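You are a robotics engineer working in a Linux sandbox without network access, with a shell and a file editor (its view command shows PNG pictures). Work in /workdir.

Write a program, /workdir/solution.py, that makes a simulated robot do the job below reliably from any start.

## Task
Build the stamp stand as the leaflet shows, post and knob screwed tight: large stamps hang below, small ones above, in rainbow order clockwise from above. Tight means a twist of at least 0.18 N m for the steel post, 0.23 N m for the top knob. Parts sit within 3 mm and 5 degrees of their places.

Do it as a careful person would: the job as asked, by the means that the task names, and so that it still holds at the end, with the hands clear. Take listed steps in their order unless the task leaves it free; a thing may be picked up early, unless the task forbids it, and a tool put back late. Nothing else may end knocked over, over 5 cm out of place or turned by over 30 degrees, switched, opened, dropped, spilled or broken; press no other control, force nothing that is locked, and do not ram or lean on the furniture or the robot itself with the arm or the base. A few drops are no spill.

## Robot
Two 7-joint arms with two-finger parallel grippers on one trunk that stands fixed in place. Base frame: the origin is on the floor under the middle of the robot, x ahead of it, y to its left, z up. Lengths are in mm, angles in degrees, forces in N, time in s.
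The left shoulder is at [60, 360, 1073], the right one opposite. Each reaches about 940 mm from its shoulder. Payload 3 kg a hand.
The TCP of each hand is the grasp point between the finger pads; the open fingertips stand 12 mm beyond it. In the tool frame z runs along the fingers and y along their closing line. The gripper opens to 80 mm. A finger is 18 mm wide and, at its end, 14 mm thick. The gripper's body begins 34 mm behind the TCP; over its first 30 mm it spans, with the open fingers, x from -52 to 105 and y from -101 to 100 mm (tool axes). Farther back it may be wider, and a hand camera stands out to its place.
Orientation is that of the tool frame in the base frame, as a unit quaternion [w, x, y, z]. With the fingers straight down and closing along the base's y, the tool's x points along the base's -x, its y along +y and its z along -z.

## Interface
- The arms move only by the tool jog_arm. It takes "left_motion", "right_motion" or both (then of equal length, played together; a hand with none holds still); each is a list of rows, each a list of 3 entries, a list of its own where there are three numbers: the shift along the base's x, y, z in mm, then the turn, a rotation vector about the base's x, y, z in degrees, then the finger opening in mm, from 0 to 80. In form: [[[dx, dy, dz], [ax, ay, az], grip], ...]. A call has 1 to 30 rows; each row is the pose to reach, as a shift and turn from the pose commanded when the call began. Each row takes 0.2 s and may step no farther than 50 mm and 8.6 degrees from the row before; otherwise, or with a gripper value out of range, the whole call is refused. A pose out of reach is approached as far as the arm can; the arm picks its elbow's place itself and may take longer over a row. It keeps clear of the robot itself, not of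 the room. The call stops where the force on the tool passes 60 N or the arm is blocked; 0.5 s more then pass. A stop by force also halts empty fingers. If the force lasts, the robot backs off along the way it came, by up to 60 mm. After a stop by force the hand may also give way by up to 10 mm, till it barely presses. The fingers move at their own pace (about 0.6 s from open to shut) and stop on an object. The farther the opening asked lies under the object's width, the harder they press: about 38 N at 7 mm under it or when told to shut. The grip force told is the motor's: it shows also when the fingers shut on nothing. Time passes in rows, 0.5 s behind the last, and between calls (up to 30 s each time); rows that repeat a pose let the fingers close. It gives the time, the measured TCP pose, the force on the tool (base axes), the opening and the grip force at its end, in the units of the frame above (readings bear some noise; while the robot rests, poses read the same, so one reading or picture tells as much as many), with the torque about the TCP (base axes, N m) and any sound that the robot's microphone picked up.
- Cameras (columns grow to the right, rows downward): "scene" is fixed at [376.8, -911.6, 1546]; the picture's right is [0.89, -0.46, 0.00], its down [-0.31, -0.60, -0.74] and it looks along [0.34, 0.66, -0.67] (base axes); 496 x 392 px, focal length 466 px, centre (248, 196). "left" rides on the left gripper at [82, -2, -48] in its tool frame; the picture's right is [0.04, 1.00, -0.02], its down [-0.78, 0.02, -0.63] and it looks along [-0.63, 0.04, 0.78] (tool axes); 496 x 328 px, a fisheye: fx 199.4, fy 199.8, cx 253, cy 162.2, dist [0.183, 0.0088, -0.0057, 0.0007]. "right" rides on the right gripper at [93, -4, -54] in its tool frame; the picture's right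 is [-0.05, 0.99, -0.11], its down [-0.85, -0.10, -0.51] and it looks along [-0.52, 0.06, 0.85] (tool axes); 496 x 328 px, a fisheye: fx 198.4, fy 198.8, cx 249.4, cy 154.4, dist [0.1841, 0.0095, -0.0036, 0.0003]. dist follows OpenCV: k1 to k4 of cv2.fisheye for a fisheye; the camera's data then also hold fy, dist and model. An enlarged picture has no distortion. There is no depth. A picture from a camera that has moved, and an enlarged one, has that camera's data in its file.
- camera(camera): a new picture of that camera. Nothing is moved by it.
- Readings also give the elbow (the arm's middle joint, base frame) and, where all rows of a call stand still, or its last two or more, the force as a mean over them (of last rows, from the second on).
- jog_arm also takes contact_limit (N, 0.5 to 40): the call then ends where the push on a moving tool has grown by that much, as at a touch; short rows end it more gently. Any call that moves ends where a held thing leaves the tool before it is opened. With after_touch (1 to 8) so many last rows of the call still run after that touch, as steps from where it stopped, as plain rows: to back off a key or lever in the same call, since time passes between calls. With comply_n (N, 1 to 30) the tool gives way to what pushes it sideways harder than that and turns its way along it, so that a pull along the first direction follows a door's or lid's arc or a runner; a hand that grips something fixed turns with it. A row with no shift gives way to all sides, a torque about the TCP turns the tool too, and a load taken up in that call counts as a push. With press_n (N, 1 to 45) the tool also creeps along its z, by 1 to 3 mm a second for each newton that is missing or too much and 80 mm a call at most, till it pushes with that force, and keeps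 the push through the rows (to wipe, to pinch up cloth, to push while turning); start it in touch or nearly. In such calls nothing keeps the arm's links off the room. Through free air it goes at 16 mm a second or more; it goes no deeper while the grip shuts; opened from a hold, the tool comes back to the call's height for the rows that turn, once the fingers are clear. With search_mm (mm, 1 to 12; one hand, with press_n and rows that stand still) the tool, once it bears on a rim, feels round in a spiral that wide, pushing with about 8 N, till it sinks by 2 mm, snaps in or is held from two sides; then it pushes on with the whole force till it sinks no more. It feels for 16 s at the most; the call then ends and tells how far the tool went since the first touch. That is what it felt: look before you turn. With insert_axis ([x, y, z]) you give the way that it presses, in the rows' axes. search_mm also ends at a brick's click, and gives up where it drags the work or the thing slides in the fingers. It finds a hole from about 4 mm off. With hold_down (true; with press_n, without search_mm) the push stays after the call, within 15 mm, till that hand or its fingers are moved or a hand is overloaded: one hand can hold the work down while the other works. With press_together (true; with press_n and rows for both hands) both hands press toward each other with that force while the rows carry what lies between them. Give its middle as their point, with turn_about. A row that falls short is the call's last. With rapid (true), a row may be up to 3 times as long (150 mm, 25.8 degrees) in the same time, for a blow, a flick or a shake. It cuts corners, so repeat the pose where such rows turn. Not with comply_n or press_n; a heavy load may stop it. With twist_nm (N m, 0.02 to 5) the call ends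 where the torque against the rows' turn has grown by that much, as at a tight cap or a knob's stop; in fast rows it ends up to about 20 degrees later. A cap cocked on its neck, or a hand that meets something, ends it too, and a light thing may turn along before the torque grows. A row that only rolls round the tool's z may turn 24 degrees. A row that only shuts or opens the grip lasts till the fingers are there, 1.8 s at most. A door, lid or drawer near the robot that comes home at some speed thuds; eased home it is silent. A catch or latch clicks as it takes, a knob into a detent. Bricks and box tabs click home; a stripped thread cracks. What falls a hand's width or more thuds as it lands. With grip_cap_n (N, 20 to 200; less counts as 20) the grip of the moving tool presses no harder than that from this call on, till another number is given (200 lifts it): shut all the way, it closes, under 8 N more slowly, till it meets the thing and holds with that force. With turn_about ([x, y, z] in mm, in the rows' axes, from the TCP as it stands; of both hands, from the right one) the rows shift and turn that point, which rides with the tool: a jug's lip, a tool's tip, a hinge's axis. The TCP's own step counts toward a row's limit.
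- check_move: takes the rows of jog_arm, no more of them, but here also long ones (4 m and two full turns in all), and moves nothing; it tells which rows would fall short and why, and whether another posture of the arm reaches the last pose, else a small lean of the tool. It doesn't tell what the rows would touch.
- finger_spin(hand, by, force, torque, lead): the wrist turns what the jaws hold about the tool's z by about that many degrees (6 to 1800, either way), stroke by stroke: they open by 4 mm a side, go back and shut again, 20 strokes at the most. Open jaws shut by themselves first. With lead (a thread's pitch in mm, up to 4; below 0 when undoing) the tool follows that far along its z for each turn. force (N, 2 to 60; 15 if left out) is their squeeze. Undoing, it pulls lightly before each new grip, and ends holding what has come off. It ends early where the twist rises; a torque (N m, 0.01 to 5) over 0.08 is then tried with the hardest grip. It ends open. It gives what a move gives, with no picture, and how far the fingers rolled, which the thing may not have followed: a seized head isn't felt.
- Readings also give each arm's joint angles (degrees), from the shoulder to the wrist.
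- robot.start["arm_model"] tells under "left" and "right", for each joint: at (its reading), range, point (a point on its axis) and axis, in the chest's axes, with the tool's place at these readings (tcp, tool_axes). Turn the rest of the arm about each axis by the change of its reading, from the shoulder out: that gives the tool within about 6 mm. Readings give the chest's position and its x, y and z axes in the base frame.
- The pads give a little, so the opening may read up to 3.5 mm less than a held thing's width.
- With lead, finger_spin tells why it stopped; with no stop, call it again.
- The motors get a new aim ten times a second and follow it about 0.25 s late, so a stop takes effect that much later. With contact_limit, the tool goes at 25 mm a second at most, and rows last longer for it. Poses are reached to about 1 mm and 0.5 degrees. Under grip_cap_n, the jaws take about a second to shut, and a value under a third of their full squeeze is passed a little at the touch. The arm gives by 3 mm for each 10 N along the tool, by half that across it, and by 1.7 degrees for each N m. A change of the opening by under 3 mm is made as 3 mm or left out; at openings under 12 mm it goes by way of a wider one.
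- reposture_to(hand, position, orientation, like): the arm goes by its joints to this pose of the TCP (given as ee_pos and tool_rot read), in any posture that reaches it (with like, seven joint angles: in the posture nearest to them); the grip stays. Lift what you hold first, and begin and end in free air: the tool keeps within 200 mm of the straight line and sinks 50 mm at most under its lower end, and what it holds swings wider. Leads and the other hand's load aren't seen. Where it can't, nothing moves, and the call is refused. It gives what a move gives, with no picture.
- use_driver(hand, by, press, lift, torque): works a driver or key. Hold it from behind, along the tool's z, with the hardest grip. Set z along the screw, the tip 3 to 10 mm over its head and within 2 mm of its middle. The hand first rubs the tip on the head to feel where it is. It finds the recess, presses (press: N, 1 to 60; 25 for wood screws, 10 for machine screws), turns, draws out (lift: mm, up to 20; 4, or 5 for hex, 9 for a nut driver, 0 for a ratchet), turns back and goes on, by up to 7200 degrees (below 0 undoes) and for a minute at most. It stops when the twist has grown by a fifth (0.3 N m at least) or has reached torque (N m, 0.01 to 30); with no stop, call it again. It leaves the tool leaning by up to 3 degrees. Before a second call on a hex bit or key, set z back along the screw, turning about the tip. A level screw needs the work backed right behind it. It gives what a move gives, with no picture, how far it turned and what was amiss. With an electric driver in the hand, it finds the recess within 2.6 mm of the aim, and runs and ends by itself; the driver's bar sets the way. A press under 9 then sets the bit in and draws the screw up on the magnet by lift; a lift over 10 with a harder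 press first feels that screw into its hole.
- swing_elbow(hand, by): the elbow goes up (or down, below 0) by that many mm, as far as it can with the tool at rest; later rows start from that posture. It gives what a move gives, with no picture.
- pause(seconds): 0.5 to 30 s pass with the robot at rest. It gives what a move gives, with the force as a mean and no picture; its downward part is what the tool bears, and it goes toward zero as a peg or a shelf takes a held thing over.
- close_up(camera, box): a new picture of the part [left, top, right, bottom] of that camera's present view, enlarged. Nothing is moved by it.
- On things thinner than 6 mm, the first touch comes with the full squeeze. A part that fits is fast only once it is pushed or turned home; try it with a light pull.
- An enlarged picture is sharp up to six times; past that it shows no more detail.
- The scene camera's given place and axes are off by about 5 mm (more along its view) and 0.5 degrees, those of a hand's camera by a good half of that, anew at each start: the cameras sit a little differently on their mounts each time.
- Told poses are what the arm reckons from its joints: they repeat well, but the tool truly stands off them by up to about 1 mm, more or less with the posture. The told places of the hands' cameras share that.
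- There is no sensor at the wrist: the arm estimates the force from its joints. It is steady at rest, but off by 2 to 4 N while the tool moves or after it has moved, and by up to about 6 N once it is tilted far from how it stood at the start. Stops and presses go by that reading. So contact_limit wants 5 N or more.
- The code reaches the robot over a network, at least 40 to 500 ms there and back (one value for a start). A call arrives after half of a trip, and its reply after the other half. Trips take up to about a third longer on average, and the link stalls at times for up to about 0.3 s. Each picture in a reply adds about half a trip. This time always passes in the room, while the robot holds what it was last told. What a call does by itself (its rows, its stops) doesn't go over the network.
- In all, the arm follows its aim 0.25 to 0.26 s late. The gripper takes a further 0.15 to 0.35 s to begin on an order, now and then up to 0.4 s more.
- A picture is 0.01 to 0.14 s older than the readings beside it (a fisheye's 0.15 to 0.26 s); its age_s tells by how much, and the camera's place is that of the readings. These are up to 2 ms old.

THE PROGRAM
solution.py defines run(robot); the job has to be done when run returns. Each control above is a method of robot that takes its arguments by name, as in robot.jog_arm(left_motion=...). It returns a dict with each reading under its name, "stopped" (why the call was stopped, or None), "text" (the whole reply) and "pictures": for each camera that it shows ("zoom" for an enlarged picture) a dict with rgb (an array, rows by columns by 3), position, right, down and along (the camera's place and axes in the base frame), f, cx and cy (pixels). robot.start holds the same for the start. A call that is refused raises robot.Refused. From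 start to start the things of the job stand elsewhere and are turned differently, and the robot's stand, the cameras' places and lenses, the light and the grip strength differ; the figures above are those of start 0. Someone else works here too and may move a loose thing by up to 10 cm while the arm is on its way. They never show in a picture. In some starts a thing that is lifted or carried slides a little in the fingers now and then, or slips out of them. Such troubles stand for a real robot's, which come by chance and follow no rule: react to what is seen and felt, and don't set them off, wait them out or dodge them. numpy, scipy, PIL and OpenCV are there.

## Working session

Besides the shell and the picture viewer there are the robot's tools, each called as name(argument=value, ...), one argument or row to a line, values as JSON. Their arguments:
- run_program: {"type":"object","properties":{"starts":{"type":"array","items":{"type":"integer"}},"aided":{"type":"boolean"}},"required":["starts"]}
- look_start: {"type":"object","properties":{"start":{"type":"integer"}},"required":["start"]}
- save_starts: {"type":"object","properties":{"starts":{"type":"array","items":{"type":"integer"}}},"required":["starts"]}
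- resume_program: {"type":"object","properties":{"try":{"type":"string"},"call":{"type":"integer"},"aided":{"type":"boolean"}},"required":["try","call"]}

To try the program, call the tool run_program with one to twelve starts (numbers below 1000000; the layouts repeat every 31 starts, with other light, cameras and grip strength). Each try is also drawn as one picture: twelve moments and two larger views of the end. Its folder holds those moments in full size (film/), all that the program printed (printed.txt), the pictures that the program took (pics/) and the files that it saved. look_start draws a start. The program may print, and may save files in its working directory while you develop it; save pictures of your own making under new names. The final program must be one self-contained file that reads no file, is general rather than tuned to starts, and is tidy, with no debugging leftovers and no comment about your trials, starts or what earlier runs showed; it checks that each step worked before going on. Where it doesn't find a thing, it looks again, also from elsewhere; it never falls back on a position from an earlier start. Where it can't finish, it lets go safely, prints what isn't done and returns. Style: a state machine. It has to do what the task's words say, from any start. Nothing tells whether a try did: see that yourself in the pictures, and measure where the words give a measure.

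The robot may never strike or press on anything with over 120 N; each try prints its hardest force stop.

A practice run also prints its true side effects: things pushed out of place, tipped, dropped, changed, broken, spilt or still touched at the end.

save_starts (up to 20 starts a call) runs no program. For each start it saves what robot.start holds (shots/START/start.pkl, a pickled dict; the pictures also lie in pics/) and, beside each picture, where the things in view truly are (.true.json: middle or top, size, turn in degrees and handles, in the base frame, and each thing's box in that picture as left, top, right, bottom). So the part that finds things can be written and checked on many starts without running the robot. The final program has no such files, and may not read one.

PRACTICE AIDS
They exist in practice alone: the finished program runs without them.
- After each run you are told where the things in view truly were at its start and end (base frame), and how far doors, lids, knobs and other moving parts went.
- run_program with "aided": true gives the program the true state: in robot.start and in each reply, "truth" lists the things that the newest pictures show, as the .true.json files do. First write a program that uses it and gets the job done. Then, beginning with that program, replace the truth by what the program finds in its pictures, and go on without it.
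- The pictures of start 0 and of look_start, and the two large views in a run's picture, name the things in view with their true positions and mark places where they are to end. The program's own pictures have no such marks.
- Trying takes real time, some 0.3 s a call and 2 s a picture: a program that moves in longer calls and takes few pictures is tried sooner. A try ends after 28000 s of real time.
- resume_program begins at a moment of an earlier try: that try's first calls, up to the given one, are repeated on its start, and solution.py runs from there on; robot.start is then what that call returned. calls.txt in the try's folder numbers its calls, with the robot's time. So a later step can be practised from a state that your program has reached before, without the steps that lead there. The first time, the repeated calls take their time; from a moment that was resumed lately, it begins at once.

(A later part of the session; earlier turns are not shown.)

```bash
cd /workdir/dev && cat f_plan.py
```

```text
# ---------------------------------------------------------------- planning

HAND_BOXES = (
    ((-22, -103, -60), (22, 103, -33)),
    ((-33, -103, -106), (33, 103, -55)),
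    ((-54, -19, -84), (-28, 19, -43)),
    ((25, -20, -104), (80, 20, -66)),
    ((-50, -92, -160), (50, 92, -104)),
    ((-62, -62, -270), (62, 62, -160)),
)
GRASP_TILTS = {"stamp": (0, 8, 15, 22, 30, 38, 45, -15, -25, -35, -45, -55), "disc": (0, 10, 20, -12, -22, -32, -42),
               "other": (0, 12, 24, 38, 46, 54, -15, -30, -42, -52)}
LYING_TILTS, MAKESHIFT_TILTS, MAKESHIFT_SKEWS = (-48, -43), (-58, -48, -35, -20, 0, 15), (0, 14, -14, 28, -28)
HOVER, LIFT, SLOT_LIFT, LINE_UP_LIFT, STUD_GAP, SPARE_OPENING = 60.0, 40.0, 12.0, 55.0, 18.0, 13.0
ELBOW_SWIVELS = (0, -65, 65)  # the arm picks its elbow's place; the first one must be clear, the others had better be
EASY_COST = 16.0
LEAST_ROOM, SURE_ROOM, AMPLE_ROOM, TRAVEL_ROOM = 2.5, 6.0, 12.0, 16.0

Grasp = collections.namedtuple("Grasp", "cost part arm tilt T width")


def fingertip_depth(tilt):
    return 12 * np.cos(np.radians(tilt)) + 9 * abs(np.sin(np.radians(tilt)))


def grasp_height(part, tilt):
    """How far above its lower end an upright part is gripped."""
    if part.colour:
        return HEAD_UNDER * part.scale + 2.5 + fingertip_depth(tilt)
    if "disc" in part.kind:
        return PLATE * part.scale + 1.8 + fingertip_depth(tilt)
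    return KNOB_UNDER * part.scale + 8 if part.kind == "knob" else STUD_TOP * part.scale - 30


def hover_over(T):
    return shifted(T, -HOVER * T[:3, 2])


def lift_of(part, T):
    """The shift that lifts a part which is gripped with the tool at T."""
    return LIFT * Z if part.upright else -HOVER * T[:3, 2]


def way_to_grip(part, T):
    return [hover_over(T), shifted(T, -T[:3, 2] * HOVER / 3), shifted(T, lift_of(part, T) * 0.8), T]


def slides_freely(part, shift, points):
    """Whether the part can be shifted past the points. Those that it already touches don't count."""
    points = points[(part.distance(points) > 3) & (norm(points - part.centre) < 250)]
    return not any((part.distance(points - share * shift) < 1).any() for share in (0.25, 0.5, 0.75, 1.0))


def cheapest(grasps):
    return sorted((grasp for grasp in grasps if np.isfinite(grasp.cost)), key=lambda grasp: grasp.cost)


class Planner:
    """Chooses grasps and ways that the arms can reach and that keep them clear of everything."""

    def __init__(self, scene, arms, least_room=LEAST_ROOM):
        self.scene, self.arms, self.least_room = scene, arms, least_room
        self.banned, self.blocked = [], None

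    def room(self, arm, T, points, opening, held=None):
        """The least distance from the arm, and from what it holds (in the tool frame), to the points."""
        camera = arm.mount[:3, 3] - 11 * arm.mount[:3, 2]
        boxes = np.array([*HAND_BOXES, (camera - 19, camera + 19), *finger_boxes(min(opening, FULL_OPENING))], float)
        middles, halves = boxes.mean(1), (boxes[:, 1] - boxes[:, 0]) / 2
        lowest = T[2, 3] + middles @ T[2, :3] - halves @ abs(T[2, :3])
        room = min(30.0, lowest[:len(HAND_BOXES) + 1].min() - self.scene.desk)
        local = (points - T[:3, 3]) @ T[:3, :3]
        local = local[(abs(local[:, 0]) < 150) & (abs(local[:, 1]) < 130)]
        near = np.asfortranarray(local[local[:, 2] < 40])
        if len(near):
            outside = np.maximum(abs(near.T - middles[..., None]) - halves[..., None], 0)
            room = min(room, np.sqrt((outside ** 2).sum(1).min()))
        if held is not None and len(local):
            room = min(room, held.distance(local).min())
        wrist_height = T[2, 3] - WRIST_BACK * T[2, 2] - 1.3 * WRIST_ASIDE * norm(T[:2, 2])
        tall = points[points[:, 2] > wrist_height - LIMB_RADIUS - 40]
        tall = tall[norm(tall - arm.shoulder) < arm.stretch(T) + 2 * LIMB_RADIUS]
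        if len(tall):
            usual, *swung = (cdist(balls, tall).min() - LIMB_RADIUS for balls in arm.forearm(T, ELBOW_SWIVELS))
            room = min(room, usual, max(min(swung), self.least_room + 0.5))
        return room

    def cost(self, arm, poses, points, opening, held=None):
        """How awkward a run through the poses is; infinite if it can't be done."""
        last = poses[-1]
        if (not all(arm.reaches(T) for T in poses)
                or any(arm is other and are_close(T, last, 15, 16) for other, T in self.banned)):
            return np.inf
        room = np.inf
        for T in poses[::-1]:
            room = min(room, self.room(arm, T, points, opening, held))
            if room < self.least_room:
                return np.inf
        return (max(0.0, AMPLE_ROOM - room) + np.interp(arm.stretch(last), (630, EASY_STRETCH, MOST_STRETCH), (0, 4, 9))
                + 0.05 * angle_between(last[:3, 2], -Z) + 0.02 * abs(arm.roll(last)))

    def grasp(self, part, arm, tilt, T, width, points, extra=0.0):
        cost = self.cost(arm, way_to_grip(part, T), points, width + SPARE_OPENING)
        return Grasp(cost + extra, part, arm, tilt, T, width)

    def grasps(self, part):
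        """The grasps with which the part can be stood upright: the best for each arm and each tilt of the tool."""
        points = self.scene.obstacles_near(part, part.origin, part in self.scene.stand[1:])
        if not part.upright:
            slant = 90 - angle_between(part.axis, Z)
            tilts = [*LYING_TILTS, *np.arange(LYING_TILTS[-1] + 7, LYING_TILTS[-1] + slant + 1, 7)]
            return [] if part.upside_down else self.lying_grasps(part, points, GRIP_PIECE[part.kind], tilts, (0,))
        return cheapest(self.upright_grasps(part, points, 0.0))

    def upright_grasps(self, part, points, short):
        """Grasps of a standing part, with the fingers stopping `short` of its axis."""
        if not slides_freely(part, LIFT * Z, points):
            return
        tilts = GRASP_TILTS.get(part.kind.split()[-1], GRASP_TILTS["other"])
        lean = turn(swing(Z, part.axis))
        for tilt, arm in itertools.product(tilts, self.arms):
            point = part.origin + part.axis * grasp_height(part, tilt)
            if arm.stretch(pose(point, tool_axes(arm.azimuth(point), abs(tilt)))) < MOST_STRETCH + short:
                poses = (pose(point - np.copysign(short, tilt) * heading(yaw), lean @ tool_axes(yaw, tilt))
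                         for yaw in arm.azimuth(point) + np.arange(0, 360, 12))
                yield from cheapest(self.grasp(part, arm, tilt, T, part.grip_width, points, short) for T in poses)[:1]

    def lying_grasps(self, part, points, piece, tilts, skews):
        """Grasps of one piece of a fallen part, or of its two ends, with the tool's yaw off its axis by the skews."""
        _, radius, low, high = (None, part.height / 2, 0.0, part.height) if piece is None else part.cylinders()[piece]
        own = surface_points(part.kind) * part.scale
        around = np.concatenate([points, apply(part.T, own[(own[:, 2] < low - 1) | (own[:, 2] > high + 1)])])
        found = []
        for arm, tilt, skew, gap in itertools.product(self.arms, tilts, skews, (2.0, 7.5)):
            point = part.origin + part.axis * (low + high) / 2
            point[2] = max(point[2], self.scene.desk + gap + fingertip_depth(tilt))
            T = pose(point, tool_axes(bearing(part.axis) + skew, tilt))
            extra = gap + 0.25 * abs(wrap(skew, 180)) * norm(part.axis[:2])
            found.append(self.grasp(part, arm, tilt, T, 2 * radius, around, extra))
        return [grasp for grasp in cheapest(found) if slides_freely(part, lift_of(part, grasp.T), points)]

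    def any_grasps(self, part):
        """The grasps of the part, or else those with which it can at least be laid somewhere else."""
        grasps, points = self.grasps(part), self.scene.obstacles_near(part, part.origin, False)
        if part.upright:
            return grasps or cheapest(grasp for short in (4.0, 7.5)
                                      for grasp in self.upright_grasps(part, points, short))
        if part.upside_down:
            steepest_first = (self.lying_grasps(part, points, GRIP_PIECE[part.kind], [tilt], range(0, 360, 15))
                              for tilt in MAKESHIFT_TILTS)
            return next(filter(None, steepest_first), [])
        skews = [end + skew for end in (0, 180) for skew in MAKESHIFT_SKEWS]
        ways = [(piece, skews) for piece, (material, radius, _, _) in enumerate(part.cylinders())
                if material != "light" and radius < 25]
        if part.height < FULL_OPENING - 2:
            ways.append((None, (90, -90)))
        return grasps or cheapest(grasp for piece, skews in ways
                                  for grasp in self.lying_grasps(part, points, piece, MAKESHIFT_TILTS, skews))

    def is_handy(self, part):
        """Whether the part can be gripped as it lies, or where it stands when its turn has come."""
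        if part.kind == "foot" or not part.upright:
            return part.upright or bool(self.grasps(part))
        later = Planner(self.scene.cleared(part), self.arms, SURE_ROOM)
        return any(later.upright_grasps(part, later.scene.obstacles_near(part, part.origin, False), 0.0))

    def way_in(self, part, place, hold, spin, on_desk=False):
        """The tool's poses that bring a held part to a place, turned by `spin` about the upright."""
        if on_desk:
            offsets = [LIFT * Z, 0 * Z]
        elif part.colour:
            out = place[:3, 0] * (SEAT_DEPTH * part.scale + part.radius + 11)
            offsets = [out + LINE_UP_LIFT * Z, out + SLOT_LIFT * Z, SLOT_LIFT * Z, 0 * Z]
        else:
            offsets = [(self.scene.mounted(STUD_OF[part.kind]).point(STUD_TOP)[2] + STUD_GAP - place[2, 3]) * Z, 0 * Z]
        return [shifted(turned(place, Z * spin, part.at(place).centre), offset) @ inverse(hold) for offset in offsets]

    def placings(self, arm, part, hold, place, on_desk=False):
        """The cost and the spin of each way to bring a held part to a place and draw back, the best first."""
        points, options = self.scene.obstacles_near(part, place[:3, 3], not on_desk), []
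        opening = (arm.gap if on_desk else part.grip_width) + SPARE_OPENING
        for spin in range(0, 360, 60 if part.kind == "small disc" and not on_desk else 12):
            way = self.way_in(part, place, hold, spin, on_desk)
            cost = self.cost(arm, way, points, opening, part.at(hold))
            if np.isfinite(cost) and np.isinf(self.cost(arm, [hover_over(way[-1])], points, opening)):
                cost = np.inf
            if part.colour and not on_desk:
                cost += 0.02 * abs(wrap(bearing(way[-1][:3, 0]) - bearing(place[:3, 0])))
            options.append((cost, spin))
        return sorted(options)

    def best_direct(self, grasps, place):
        """The grasp with which one hand best takes a part all the way to a place, and what that costs
        on top of the part's easiest grasp."""
        best = np.inf, None
        for grasp in grasps:
            cost = grasp.cost - grasps[0].cost + 10 * (grasp.tilt != 0 and grasp.part.kind in SCREWED)
            if cost < best[0] - 2:
                cost += self.placings(grasp.arm, grasp.part, inverse(grasp.T) @ grasp.part.T, place)[0][0]
                if cost < best[0]:
                    best = cost, grasp
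        return best

    def next_move(self, grasps):
        """How far to turn the stand first, if at all, and the grasp to go on with; None if there is none."""
        def options(angle):
            motion = turned(pose(), -angle * Z, self.scene.foot.origin)
            found = [self.best_direct(choice, motion @ self.scene.place_of(part)) for part, choice in grasps.items()]
            return sorted(found, key=lambda option: option[0])

        now = options(0)
        if now[0][0] < EASY_COST or not next(iter(grasps)).colour:
            return 0, now[0][1]
        turns = {angle: options(angle) for angle in range(30, 271, 30)}
        angle = min(turns, key=lambda angle: sum(min(cost, 2.5 * EASY_COST) for cost, _ in turns[angle]))
        return (angle, turns[angle][0][1]) if turns[angle][0][0] < now[0][0] - 4 else (0, now[0][1])

    def clearing_move(self, due):
        """A grasp for moving a part to a handier place: one that is due, or else one that is in the way of those."""
        self.blocked = None
        for grasp in cheapest(grasp for part in due for grasp in self.any_grasps(part)):
            return grasp
        options, unhindered = [], Planner(self.scene.cleared(), self.arms)
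        for wanted in (grasp for part in due for grasp in unhindered.any_grasps(part)[:12]):
            others = [other for other in self.scene.loose if other is not wanted.part and self.hinders(other, wanted)]
            options.append((others, wanted))
        for others, wanted in sorted(options, key=lambda option: len(option[0])):
            for grasp in cheapest(grasp for other in others for grasp in self.any_grasps(other)):
                self.blocked = wanted
                return grasp
        return None

    def stand_shift(self, due):
        """A shift of the stand over free desk, after which one of the parts can be got at; None if there is none."""
        scene = self.scene
        points, later = scene.obstacles(scene.stand), Planner(copy.copy(scene), self.arms, SURE_ROOM)
        for length, angle in itertools.product((50, 90, 130), range(0, 360, 20)):
            shift = length * heading(angle)
            later.scene.stand = [part.at(shifted(part.T, shift)) for part in scene.stand]
            if (scene.is_desk(scene.foot.origin + shift, scene.foot.radius) and self.reaches_stand(shift)
                    and all(slides_freely(part, shift * 1.1, points) for part in scene.stand)
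                    and later.clearing_move(due)):
                return shift
        return None

    def reaches_stand(self, shift=0 * Z):
        """Whether a hand can work from straight above at the top of the stand, before and after a shift."""
        top = pose(self.scene.foot.point(2 * STUD_TOP), DOWN)
        return any(max(arm.stretch(top), arm.stretch(shifted(top, shift))) < EASY_STRETCH + 10 for arm in self.arms)

    def hinders(self, part, grasp):
        points = apply(part.T, surface_points(part.kind) * part.scale)
        return any(self.room(grasp.arm, T, points, grasp.width + SPARE_OPENING) < SURE_ROOM
                   for T in way_to_grip(grasp.part, grasp.T))

    def resting_places(self, arm, part, hold):
        """Free places and spins to set a held part down at, the handiest first and upright if it can be."""
        foot = self.scene.foot
        builder = min(self.arms, key=lambda other: norm(foot.origin - other.shoulder))
        for lean in (lean for lean in (0, 12, 20, 90, 97, 108, 180) if angle_between(hold[:3, 2], -Z) < lean + 65):
            spots, gaps = self.scene.free_spots(part, part.height / 2 + 22 if lean > 45 else part.radius + 12)
            far = norm((spots - builder.shoulder)[:, :2]) - (740 if part is foot else 690)
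            way = norm((spots - part.centre)[:, :2])
            cramped = part.radius + 55 + lean / 2 - gaps
            near_edge = np.array([70 - self.scene.inset(spot) for spot in spots])
            rating = way + 300 * (way < 35) + [6, 4, 3] @ np.maximum([far, cramped, near_edge], 0)
            resting = part.at(pose(rotation=turn(unit(swing(hold[:3, 2], -Z)) @ hold[:3, :3] * -lean)))
            tried = []
            for spot in spots[np.argsort(rating)]:
                if len(tried) < 60 and norm(spot - arm.shoulder) < 950 and all(norm(spot - old) > 30 for old in tried):
                    tried.append(spot)
                    place = shifted(resting.T, spot - [*resting.centre[:2], resting.lowest])
                    options = self.placings(arm, part, hold, place, on_desk=True)[:None if lean > 45 else 1]
                    yield from ((place, spin) for cost, spin in options if cost < EASY_COST + 4)

    def resting_place(self, arm, part, hold):
        """The first resting place where the part will be handy and in nobody's way, or else the first of all."""
        first = None
        for place, spin in self.resting_places(arm, part, hold):
            there = part.at(self.way_in(part, place, hold, spin, on_desk=True)[-1] @ hold)
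            if not (self.blocked and self.hinders(there, self.blocked)) and self.is_handy(there):
                return place, spin
            first = first or (place, spin)
        if first is None:
            raise Trouble(f"there is no place to set the {part} down")
        return first

    def route(self, arm, goal, held=None):
        """The stations of a clear way to the goal, as low over the desk as there is one; None if there is none.

        No corner is cut while the stand's place is in doubt.
        """
        points, start = self.scene.obstacles(), arm.T

        def room_at(T):
            over_desk = np.inf if held is None else held.at(T @ held.T).lowest - self.scene.desk
            return min(over_desk, self.room(arm, T, points, max(arm.gap, arm.opening), held))

        ends = [(T, room_at(T) - 1) for T in (start, goal)]

        def lack(*stations):
            """The share of the wanted room that is missing on the way. Less is wanted near a cramped end."""
            worst = 0.0
            for T in (T for a, b in zip(stations, stations[1:]) for T in arm.way(a, b, step=15.0, ramp=1)):
                wanted = min(TRAVEL_ROOM, *(room + 0.15 * max(0.0, norm(T[:3, 3] - end[:3, 3]) - 40
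                                            + 2 * norm(turn_vector(T[:3, :3].T @ end[:3, :3]))) for end, room in ends))
                worst = max(worst, (wanted - room_at(T)) / max(wanted, 1.0))
                if worst > 0.6 or not arm.reaches(T, 8.0):
                    return np.inf
            return worst

        def raised(T, height, back=0.0):
            T = shifted(T, Z * (height - T[2, 3]))
            return shifted(T, -heading(arm.azimuth(T[:3, 3])) * max(back, 1.1 * (arm.stretch(T) - EASY_STRETCH)))

        def step_aside(T):
            steps = [T, hover_over(T)] + [shifted(T, 30 * heading(a) + 20 * Z) for a in range(0, 360, 45)]
            best = min(steps, key=lambda step: lack(T, step, raised(step, step[2, 3] + 120)))
            return [] if best is T else [best]

        best = lack(start, goal) + 0.1 * (not self.scene.stand_known), [goal]
        if best[0] == 0:
            return [goal]
        leaving, coming = [start, *step_aside(start)], [*step_aside(goal), goal]
        for rise, back in itertools.product(range(0, 330, 30), (0.0, 70.0)):
            height = max(leaving[-1][2, 3], coming[0][2, 3]) + rise
            stations = [*leaving[1:], raised(leaving[-1], height, back), raised(coming[0], height, back), *coming]
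            best = min(best, (lack(start, *stations), stations), key=lambda option: round(option[0], 1))
            if best[0] < 0.05:
                break
        return best[1] if np.isfinite(best[0]) else None
```

```bash
cd /workdir/dev && sed -n 1,520p g_job.py
```

```text
# ---------------------------------------------------------------- the job

OVERVIEW_HEIGHT, FREE_HEIGHT = 1115.0, 1170.0
OVERVIEWS = ((440.0, 10.0), (380.0, 0.0), (490.0, 14.0))
CALIBRATION_POSES = ((-70, 0, 290), (-70, 0, 165), (0, 18, 165), (85, 0, 165), (165, -22, 165))
SEARCH_ROLLS, INSPECTION_ROLLS = (0, 80, -70, 160), (140, 30, -80)
SEARCH_GRID = tuple(itertools.product((500.0, 780.0), (-620.0, -360.0, -100.0, 160.0, 400.0)))
STROKE, USUAL_TURNS, LEAST_SINK = 270.0, {"post": 4.3, "knob": 6.0}, {"post": 3.0, "knob": 1.6}
SNUG_TWIST, PROOF_TWIST = 0.4, 0.33
MOST_VISITS, MOST_CORRECTIONS, MOST_HOIST, WARY_STEP = 20, 3, 12.0, 6.0


class Job:
    """The state machine. Each state is a method that returns the next state, or None at the end."""

    def __init__(self, robot):
        readings = dict(robot.start)
        self.setbacks = (Trouble, robot.Refused, ValueError, cv2.error)
        self.arms = [Arm(robot, hand, readings) for hand in HANDS]
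        self.arm = self.arms[1]
        self.scene = self.planner = None
        self.views, self.measures, self.false_starts, self.second_looks = [], {}, 0, 0
        self.part = self.grasp = self.hold = None
        self.relay, self.spin, self.stand_turn, self.stand_shift = False, 0.0, 0.0, 0 * Z
        self.way_out, self.trouble, self.wary = [], None, False
        self.wound = 0.0
        self.tight, self.inspected, self.moved_early = set(), set(), set()
        self.misses, self.corrections = collections.Counter(), collections.Counter()

    def run(self):
        """Goes from state to state. A failed check, a refused call or a fit that breaks down leads to `recover`."""
        state, visits = self.survey, collections.Counter()
        while state is not None:
            visits[state, self.part] += 1
            if visits[state, self.part] > MOST_VISITS:
                print(f"Giving up: {self.trouble or 'the work does not get on'}.")
                state = self.finish
            try:
                state = state()
            except self.setbacks as trouble:
                state, self.trouble = self.recover, trouble

    # ------------------------------------------------------------ moves and looks that the states share

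    @property
    def calibrated(self):
        return len(self.measures) == len(self.arms)

    def held(self):
        return [] if self.hold is None else [self.part.at(self.arm.T @ self.hold)]

    def load(self):
        """The held part in the tool frame, if there is one."""
        return None if self.hold is None else self.part.at(self.hold)

    def go(self, goal, *beyond):
        """Takes the working arm to the goal if the way is clear and it can go on from there. Tells whether it did."""
        stations = self.planner.route(self.arm, goal, self.load())
        if stations is None or not self.arm.can_go(*stations, *beyond):
            return False
        self.arm.move(*stations, step=WARY_STEP if self.wary else ROW_MM)
        return True

    def travel(self, goal, purpose=None):
        """Takes the working arm to the goal, if need be by way of its usual posture high over the desk.

        If it can't get there, the pose `purpose` isn't chosen again.
        """
        arm, beyond = self.arm, [] if purpose is None else [purpose]
        try:
            if self.go(goal, *beyond):
                return
            y = np.clip(arm.T[1, 3], -500, 500)
            if any(self.go(pose([x, y, FREE_HEIGHT], arm.T[:3, :3])) for x in (450.0, 560.0)):
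                arm.unwind()
                if self.go(goal, *beyond):
                    return
            raise NoWay(f"the {arm.hand} arm has no way to the {self.part}")
        except (NoWay, Bump):
            self.planner.banned += [(arm, T) for T in beyond]
            raise

    def park(self, arm):
        self.arm = arm
        goal = pose([400.0, 500.0 * arm.side, OVERVIEW_HEIGHT], tool_axes(0.0))
        if not arm.is_at(goal, 30.0):
            self.travel(goal)
            if arm.twisted:
                arm.unwind()

    def use(self, arm):
        """Makes this the working arm, with the other one out of its way."""
        self.park(self.arms[1 - self.arms.index(arm)])
        self.arm = arm
        return arm

    def look(self, point=None, radius=None, beside=()):
        """Takes a picture and measures in it the held part, the stand and the loose parts."""
        view = self.arm.look(point, radius)
        if self.hold is not None:
            self.hold = measure_hold(self.part, self.hold, view, self.scene.known)
        self.scene.observe(view, [*self.held(), *beside])
        if point is not None and not self.scene.complete:
            self.scene.observe(self.arm.look(), [*self.held(), *beside])
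        return view

    def go_and_look(self, point, roll, height, radius=None):
        """Looks at a point from nearby, with the hand rolled so far from its usual yaw."""
        nearest = min(self.arms, key=lambda arm: norm(point - arm.shoulder) - 150 * (arm is self.arm))
        arm = self.use(nearest) if self.hold is None else self.arm
        yaw = arm.azimuth(point) - arm.side * roll
        T = pose(point - 70 * heading(yaw) + height * Z, tool_axes(yaw))
        points = self.scene.obstacles()
        while arm.stretch(T) > EASY_STRETCH or self.planner.room(arm, T, points, FULL_OPENING, self.load()) < 25:
            T = shifted(T, 10 * Z - 15 * heading(arm.azimuth(T[:3, 3])))
        self.travel(T)
        return self.look(None if radius is None else point, radius)

    def look_around(self, spot, roll):
        """Takes a wide view of the desk round a spot. Returns it in a list, empty if the hand can't get there."""
        height = 240.0 if self.scene.stand_known else 320.0
        try:
            return [self.go_and_look(np.array([*spot[:2], self.scene.desk]), roll, height)]
        except NoWay:
            return []

    def look_at_stand(self, roll):
        view = self.go_and_look(self.scene.lead.origin - 20 * Z, roll, 140.0, 125.0)
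        if self.scene.stand_known and self.scene.mounted("small disc"):
            self.scene.follow_lower_tier(view)
        return view

    def take(self, grasp):
        """Closes the fingers on a part, looking twice on the way in whether things are still as planned."""
        part, arm, scene, T = grasp.part, self.use(grasp.arm), self.scene, grasp.T
        arm.opening = grasp.width + SPARE_OPENING
        self.travel(hover_over(T), T)
        for short in (24.0, 0.0):
            before = {other: other.T for other in scene.known}
            wide = short or part.kind in PLATES
            self.look(*(self.stand_ball() if part in scene.stand else () if wide else (part.centre, part.radius + 60)))
            if not scene.complete or any(norm(other.origin - was[:3, 3]) > 8 for other, was in before.items()):
                raise Trouble(f"things have moved near the {part}")
            earlier = part.at(before[part])
            T = turned(shifted(T, part.origin - earlier.origin), swing(earlier.axis, part.axis), part.origin)
            self.way_out = [hover_over(T)]
            if arm.creep(shifted(T, -short * T[:3, 2])):
                raise self.fumble(T, f"met something at the {part}")
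        self.close_on(part, grasp.width)

    def close_on(self, part, width):
        """Shuts the fingers on a part of this width. A fallen one may stay askew between them."""
        self.arm.grip(0)
        excess = self.arm.gap - width
        if excess < -5.5 and part.kind in SCREWED and part in self.scene.stand and part not in self.tight:
            self.scene.put(part, self.scene.missing)
            raise Trouble(f"the {part} has left its stud")
        if not -5.5 < excess < (3.5 if part.upright else SPARE_OPENING - 3):
            raise self.fumble(self.arm.T, f"didn't close on the {part}")

    def fumble(self, T, what):
        """The trouble of a grasp that failed. Others are tried before it is chosen again."""
        self.planner.banned.append((self.arm, T))
        return Trouble(f"the fingers {what}")

    def carry(self, grasp):
        """Notes that the part rides with the hand. Unless the opening says otherwise, the fingers have squared it."""
        self.hold = inverse(self.arm.T) @ grasp.part.T
        axis = self.hold[:3, 2]
        if self.arm.gap < grasp.width + 3.5 * grasp.part.upright + 1:
            squared = grasp.part.at(turned(self.hold, swing(axis, axis * (Y if abs(axis[1]) > 0.8 else X + Z)), 0 * Z))
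            self.hold = shifted(squared.T, -Y * squared.centre)
        self.scene.put(grasp.part)

    def release(self):
        """Opens the fingers in two steps, since a light part may follow one of them at first, and draws back."""
        arm = self.arm
        if self.hold is not None:
            self.part.T, self.hold = arm.T @ self.hold, None
        self.way_out, self.wary = [hover_over(arm.T)], False
        width = max(arm.gap, self.part.grip_width)
        for spare in (3.0, SPARE_OPENING - 2):
            arm.grip(width + spare)
        self.back_out()

    def back_out(self):
        way, self.way_out = self.way_out, []
        if way:
            self.arm.move(*way, step=12.0)

    def stand_ball(self):
        lead = self.scene.lead
        return lead.centre, lead.radius + 35

    def line_up(self, spot=None):
        """Brings the held part near its place on the stand, or near a spot on the desk, and measures both.

        Returns the way in, or None if it has changed or the stand can't be made out from here.
        """
        def way_in():
            place = spot if on_desk else self.scene.place_of(self.part)
            return self.planner.way_in(self.part, place, self.hold, self.spin, on_desk)

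        on_desk = spot is not None
        planned = way_in()
        self.travel(planned[0], planned[-1])
        self.look()
        if not (on_desk or self.scene.stand_known):
            self.planner.banned.append((self.arm, planned[-1]))
            return None
        way = way_in()
        return way if are_close(planned[0], way[0], 7, 5) else None

    def miss(self, what):
        """The trouble of a part that missed its place. Every second time it is set down and gripped anew."""
        self.misses[self.part] += 1
        self.relay = self.misses[self.part] % 2 == 0 or "disc" in self.part.kind
        return Trouble(f"the {self.part} {what}")

    def is_caught(self):
        """Tries with a light pull whether the held part has caught on its thread."""
        return self.arm.creep(shifted(self.arm.T, 10 * Z), step=2.0, limit=8.0)

    def top_grasp(self, part, angle, shift=0 * Z):
        """A grasp along the stand's axis, from which the hand can roll clockwise by the angle.

        A part that is covered by a disc is gripped by its stud.
        """
        point, width = part.origin + Z * grasp_height(part, 0), part.grip_width
        if part.kind == STUD_OF.get(self.scene.lead.kind):
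            point, width = part.point(SHOULDER + HUB_TOP) + Z * (fingertip_depth(0) + 1.8), 2 * STUD_RADIUS * part.scale
        arm = min(self.arms, key=lambda arm: max(arm.stretch(pose(point, DOWN)), arm.stretch(pose(point + shift, DOWN)),
                                                 660 + (arm is not self.arm)))
        low, high = ROLL_RANGE[arm.hand]
        yaw = arm.azimuth(point) + np.clip(angle / 2, low + 5 + angle, high - 5)
        return Grasp(0.0, part, arm, 0, pose(point, tool_axes(yaw)), width)

    def stroke(self, angle, speed, sink, **options):
        """Rolls clockwise by `speed` a row while aiming `sink` mm lower. Returns the angle and whether it stopped."""
        arm, start = self.arm, self.arm.T
        self.way_out = [hover_over(start)]
        angles = np.linspace(0, angle, int(np.ceil(abs(angle) / speed)) + 1)
        poses = [shifted(turned(start, start[:3, 2] * a), -Z * (sink + (sink > 0) * THREAD_PITCH * a / 360))
                 for a in angles]
        stopped = arm.play([poses[0], *poses, shifted(poses[-1], Z * sink)], **options)
        return arm.attitude(start)[1] - arm.attitude(arm.T)[1], bool(stopped)

    def roll_left(self):
        """How far the hand can still roll clockwise."""
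        return self.arm.roll(self.arm.T) - ROLL_RANGE[self.arm.hand][0] - 5

    def turns_left(self):
        """About how many more turns the thread takes."""
        return USUAL_TURNS[self.part.kind] - self.wound / 360

    def regrip(self):
        """Opens the fingers, rolls back for a full stroke and closes them again on the post or the knob."""
        arm, part = self.arm, self.part
        arm.grip(part.grip_width + SPARE_OPENING)
        if norm((arm.T - part.T)[:2, 3]) > 5.5:
            raise Trouble(f"the stand has shifted under the {part}")
        start, angle = arm.T, STROKE - self.roll_left()
        rolls = [turned(start, -start[:3, 2] * angle * share) for share in eased(abs(angle) / 22, 2)]
        thread_left = max(1.0, THREAD_PITCH * self.turns_left())
        height = self.scene.place_of(part)[2, 3] + grasp_height(part, 0) + thread_left
        goal = pose([*part.origin[:2], height], tool_axes(arm.attitude(start)[1] + angle))
        if arm.play(rolls):
            raise Trouble(f"the hand met something at the {part}")
        arm.move(goal)
        self.close_on(part, part.grip_width)

    # ------------------------------------------------------------ states: getting to know the desk

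    def survey(self):
        """Looks over the desk from above and finds its height, the foot, the discs and the leaflet."""
        (left, right), (x, tilt) = self.arms, OVERVIEWS[self.false_starts % len(OVERVIEWS)]
        views = []
        for arm, y in ((right, -520.0), (left, 0.0), (left, 280.0), (right, -250.0)):
            rise = Z * max(0.0, OVERVIEW_HEIGHT - 60 - arm.T[2, 3])
            arm.move(shifted(arm.T, rise), pose([x, y, OVERVIEW_HEIGHT], tool_axes(0.0, tilt)))
            views.append(arm.look())
        self.views = sorted(views, key=lambda view: view.eye[1])
        if self.calibrated:
            desk, scale = np.mean(list(self.measures.values()), 0)
        else:
            desk, scale = find_desk_height(self.views), 1.0
        parts = []
        for kind in PLATES:
            parts.append(first_sight(kind, parts[0].scale if parts else scale, views, desk, parts))
            if parts[-1] is None:
                raise Trouble(f"the {kind} isn't to be seen")
        leaflet = find_leaflet(views, parts[0])
        if leaflet is None:
            raise Trouble("the leaflet isn't to be seen")
        for part in parts * self.calibrated:
            part.scale = scale
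        self.scene = Scene(desk, parts[0], parts[1:], refine_leaflet(leaflet, views) if self.calibrated else leaflet)
        self.planner = Planner(self.scene, self.arms)
        return self.take_stock if self.calibrated else self.calibrate

    def calibrate(self):
        """Looks at a large part from all round, to learn how a camera sits, the desk's height and the kit's scale."""
        arm = self.use(next(arm for arm in self.arms[::-1] if arm not in self.measures))
        part = min(self.scene.known, key=lambda part: norm(part.origin - arm.shoulder))
        azimuth, views = arm.azimuth(part.origin), []
        for roll, tilt, height in CALIBRATION_POSES:
            T = pose(part.origin + Z * height, tool_axes(azimuth - arm.side * roll, tilt))
            self.travel(shifted(T, -heading(azimuth) * max(20 + 1.5 * abs(tilt), 1.1 * (arm.stretch(T) - 680))))
            views.append(arm.look(part.point(10.0), 110.0))
            if rough_fit(part, views[-1]).score < GOOD_FIT:
                raise Trouble(f"the {part} isn't where it was")
        if fit_mount(part, views, ()) < 0.7:
            raise Trouble(f"the {arm.hand} camera's views don't agree")
        arm.mount = views[0].mount
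        self.measures[arm] = part.origin[2], part.scale
        self.park(arm)
        return self.survey if self.calibrated else self.calibrate

    def take_stock(self):
        """Finds all parts in the views of the calibrated cameras."""
        self.scene.check_plates(self.views)
        self.scene.look_for_missing(self.views)
        return self.search

    def search(self):
        """Looks from other places until nothing is missing and every part has been seen from two sides."""
        scene = self.scene
        last_seen = ([scene.foot] * (not scene.stand_known) + scene.missing + scene.doubtful + [scene.foot])[0].origin
        outlooks = [(last_seen, roll) for roll in SEARCH_ROLLS]
        outlooks += [(spot, roll) for roll in SEARCH_ROLLS[:2] for spot in SEARCH_GRID]
        for spot, roll in outlooks:
            if scene.missing or not scene.stand_known:
                self.look_around(spot, roll)
            for part in scene.doubtful:
                if part in scene.doubtful:
                    self.confirm(part)
            if scene.complete:
                return self.sort_out if scene.area is None else self.choose
        print(f"Not found: the {[*scene.missing, *scene.doubtful, 'stand'][0]}.")
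        return self.finish

    def confirm(self, part):
        """Looks at a part from other sides and seeks it in those views together.

        If no two of them show it, it counts only where it keeps its place among the kit.
        """
        scene, centre, views = self.scene, part.centre, []
        for roll in SEARCH_ROLLS:
            views += self.look_around(part.centre, roll)
            if len(views) > 2 and part in scene.doubtful + scene.missing:
                scene.put(part, scene.missing)
                scene.look_for_missing(views)
            if part not in scene.doubtful:
                return
        if norm(part.centre - centre) > 20 or scene.beyond_kit(centre) > USUAL_STRAY / 2:
            scene.put(part, scene.missing)
        part.only_seen_from = None

    def sort_out(self):
        """Settles the stamps' colours and the kit's area, once all parts have been found."""
        tell_colours_apart([part for part in self.scene.loose if part.colour])
        self.scene.mark_out(self.views)
        return self.choose

    # ------------------------------------------------------------ states: building

    def choose(self):
        """Decides what comes next in the leaflet's order, and how to get at it."""
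        scene, planner = self.scene, self.planner
        if self.hold is not None:
            return self.deliver
        if not scene.complete:
            return self.search
        top = scene.stand[-1].kind
        self.part = scene.stand[-1]
        if top in SCREWED and self.part not in self.tight:
            return self.screw
        kind, most_angle, correction = ("small disc", 3.2, self.realign) if top == "knob" else (top, 2.0, self.adjust)
        for self.part in (part for part in scene.stand[1:] if part.kind == kind):
            tries = self.corrections[correction, self.part]
            if tries < MOST_CORRECTIONS and not scene.sits_well(self.part, 1.8, most_angle):
                self.corrections[correction, self.part] += 1
                return correction
        if top in OTHER_SIZE and top not in self.inspected and all(part.kind != top for part in scene.loose):
            return self.inspect
        if not scene.loose:
            return self.finish
        if top == "foot" and not planner.reaches_stand():
            return self.plan_relay([scene.foot])
        step = min(map(step_of, scene.loose))
        for part in (part for part in scene.loose if step_of(part) > step and part not in self.moved_early):
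            by_the_stand = part.upright and norm(part.origin - scene.foot.origin) < 260
            if by_the_stand and not planner.is_handy(part) and planner.any_grasps(part):
                return self.plan_relay([part])
        grasps = {part: planner.grasps(part) for part in scene.loose if step_of(part) == step}
        self.stand_turn, self.grasp = planner.next_move(grasps)
        if self.grasp is None:
            return self.plan_relay(list(grasps))
        self.part, self.stand_shift = self.grasp.part, 0 * Z
        self.relay = self.part.kind == "knob" and not self.part.upright
        return self.move_stand if self.stand_turn else self.fetch

    def plan_relay(self, parts):
        """Gets ready to move one of the parts to a handier place, or something that is in their way."""
        self.grasp = self.planner.clearing_move(parts)
        if self.grasp is None:
            self.stand_turn, self.stand_shift = 0.0, self.planner.stand_shift(parts)
            if self.stand_shift is not None:
                return self.move_stand
            self.second_looks += 1
            self.planner.banned.clear()
            if self.second_looks % 5:
                self.look_around(parts[0].centre, SEARCH_ROLLS[self.second_looks % len(SEARCH_ROLLS)])
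            else:
                self.scene.disbelieve(parts[0])
            raise Trouble(f"the {parts[0]} can't be gripped")
        self.part, self.relay = self.grasp.part, True
        return self.fetch

    def fetch(self):
        """Picks the chosen part up. A disc will hide the stand, so the stand is measured first."""
        part, arm = self.part, self.use(self.grasp.arm)
        if "disc" in part.kind and not self.relay:
            self.sight_stud()
        self.take(self.grasp)
        self.carry(self.grasp)
        self.way_out = [shifted(arm.T, lift_of(part, arm.T))]
        self.back_out()
        if "disc" in part.kind or not part.upright:
            self.look()
        return self.deliver

    def sight_stud(self):
        stud = self.scene.mounted(STUD_OF[self.part.kind]).point(STUD_TOP)
        T = pose(stud + 40 * Z, tool_axes(self.arm.azimuth(stud)))
        self.travel(shifted(T, T[:3, 0] * max(0.0, 1.1 * (self.arm.stretch(T) - EASY_STRETCH))))
        self.look(*self.stand_ball())

    def deliver(self):
        """Decides where the held part goes: to its place if the hand can take it there, else back to the desk."""
        for roll in SEARCH_ROLLS:
            if not self.scene.stand_known:
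                self.look_around(self.scene.foot.origin, roll)
        self.wary |= not self.scene.stand_known
        if self.relay or not self.scene.stand_known:
            return self.set_down
        cost, self.spin = self.planner.placings(self.arm, self.part, self.hold, self.scene.place_of(self.part))[0]
        if not np.isfinite(cost):
            return self.set_down
        return self.hang if self.part.colour else self.mount

    def set_down(self):
        """Sets the held part down on a free spot of the desk."""
        arm, part = self.arm, self.part
        place, self.spin = self.planner.resting_place(arm, part, self.hold)
        way = self.line_up(place)
        if way is None:
            return self.set_down
        above, down = way
        self.way_out = [above]
        if not arm.creep(shifted(down, 3 * Z), limit=6.0):
            arm.creep(shifted(down, -4 * Z), step=1.5, limit=5.0)
        self.scene.put(part, self.scene.loose)
        self.moved_early.add(part)
        self.release()
        part.T = pose([*part.origin[:2], place[2, 3]], turn(Z * self.spin) @ place[:3, :3])
        self.look(part.centre, part.radius + 70)
        return self.choose

    def mount(self):
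        """Lowers a disc, the post or the knob over its stud."""
        arm, part = self.arm, self.part
        way = self.line_up()
        if way is None:
            return self.deliver
        above, seat = way
        self.way_out = [above]
        if not arm.creep(shifted(above, (6 - STUD_GAP) * Z), limit=6.0):
            arm.creep(shifted(seat, -4 * Z), step=2.5, limit=6.0)
        tip = above[2, 3] - STUD_GAP
        sunk = (arm.T[2, 3] if tip < arm.T[2, 3] < tip + 4 else tip) - LEAST_SINK.get(part.kind, 3.0)
        lowest, highest = (seat[2, 3], sunk) if part.kind in SCREWED else (seat[2, 3] - 3, seat[2, 3] + 3)
        for feel_for_hole in (True, False, False):
            if feel_for_hole and arm.T[2, 3] > sunk - 1:
                arm.play([arm.T] * 4, press_n=8.0, search_mm=5.0, insert_axis=[0.0, 0.0, -1.0])
            elif not highest <= arm.T[2, 3] < sunk:
                break
            arm.creep(shifted(arm.T, Z * (seat[2, 3] - 4 - arm.T[2, 3])), step=2.5, limit=6.0)
        if not (lowest < arm.T[2, 3] < highest or part.kind in SCREWED and self.is_caught()):
            raise self.miss("didn't go onto its stud")
        move_together(self.scene.stand, pose((arm.T - seat)[:3, 3] * [1, 1, 0]))
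        if part.kind in SCREWED:
            self.scene.put(part, self.scene.stand)
            self.wound = 0.0
            return self.screw
        self.release()
        return self.check

    def hang(self):
        """Slides a stamp's neck into its slot and lowers its head onto the disc."""
        arm = self.arm
        way = self.line_up()
        if way is None:
            return self.deliver
        _, entry, over, seat = way
        out = self.scene.place_of(self.part)[:3, 0]
        self.way_out = [arm.T]
        if arm.creep(entry, shifted(entry, -out * (self.part.radius + 4))):
            raise self.miss("met something before its slot")
        self.way_out = [entry] + self.way_out
        if arm.creep(over, shifted(seat, 0.3 * Z), step=4.0, limit=8.0) and norm((arm.T - seat)[:2, 3]) > 2.5:
            raise self.miss("didn't slide into its slot")
        self.release()
        return self.check

    def check(self):
        """Measures where the part that was just let go has come to rest."""
        scene, part = self.scene, self.part
```

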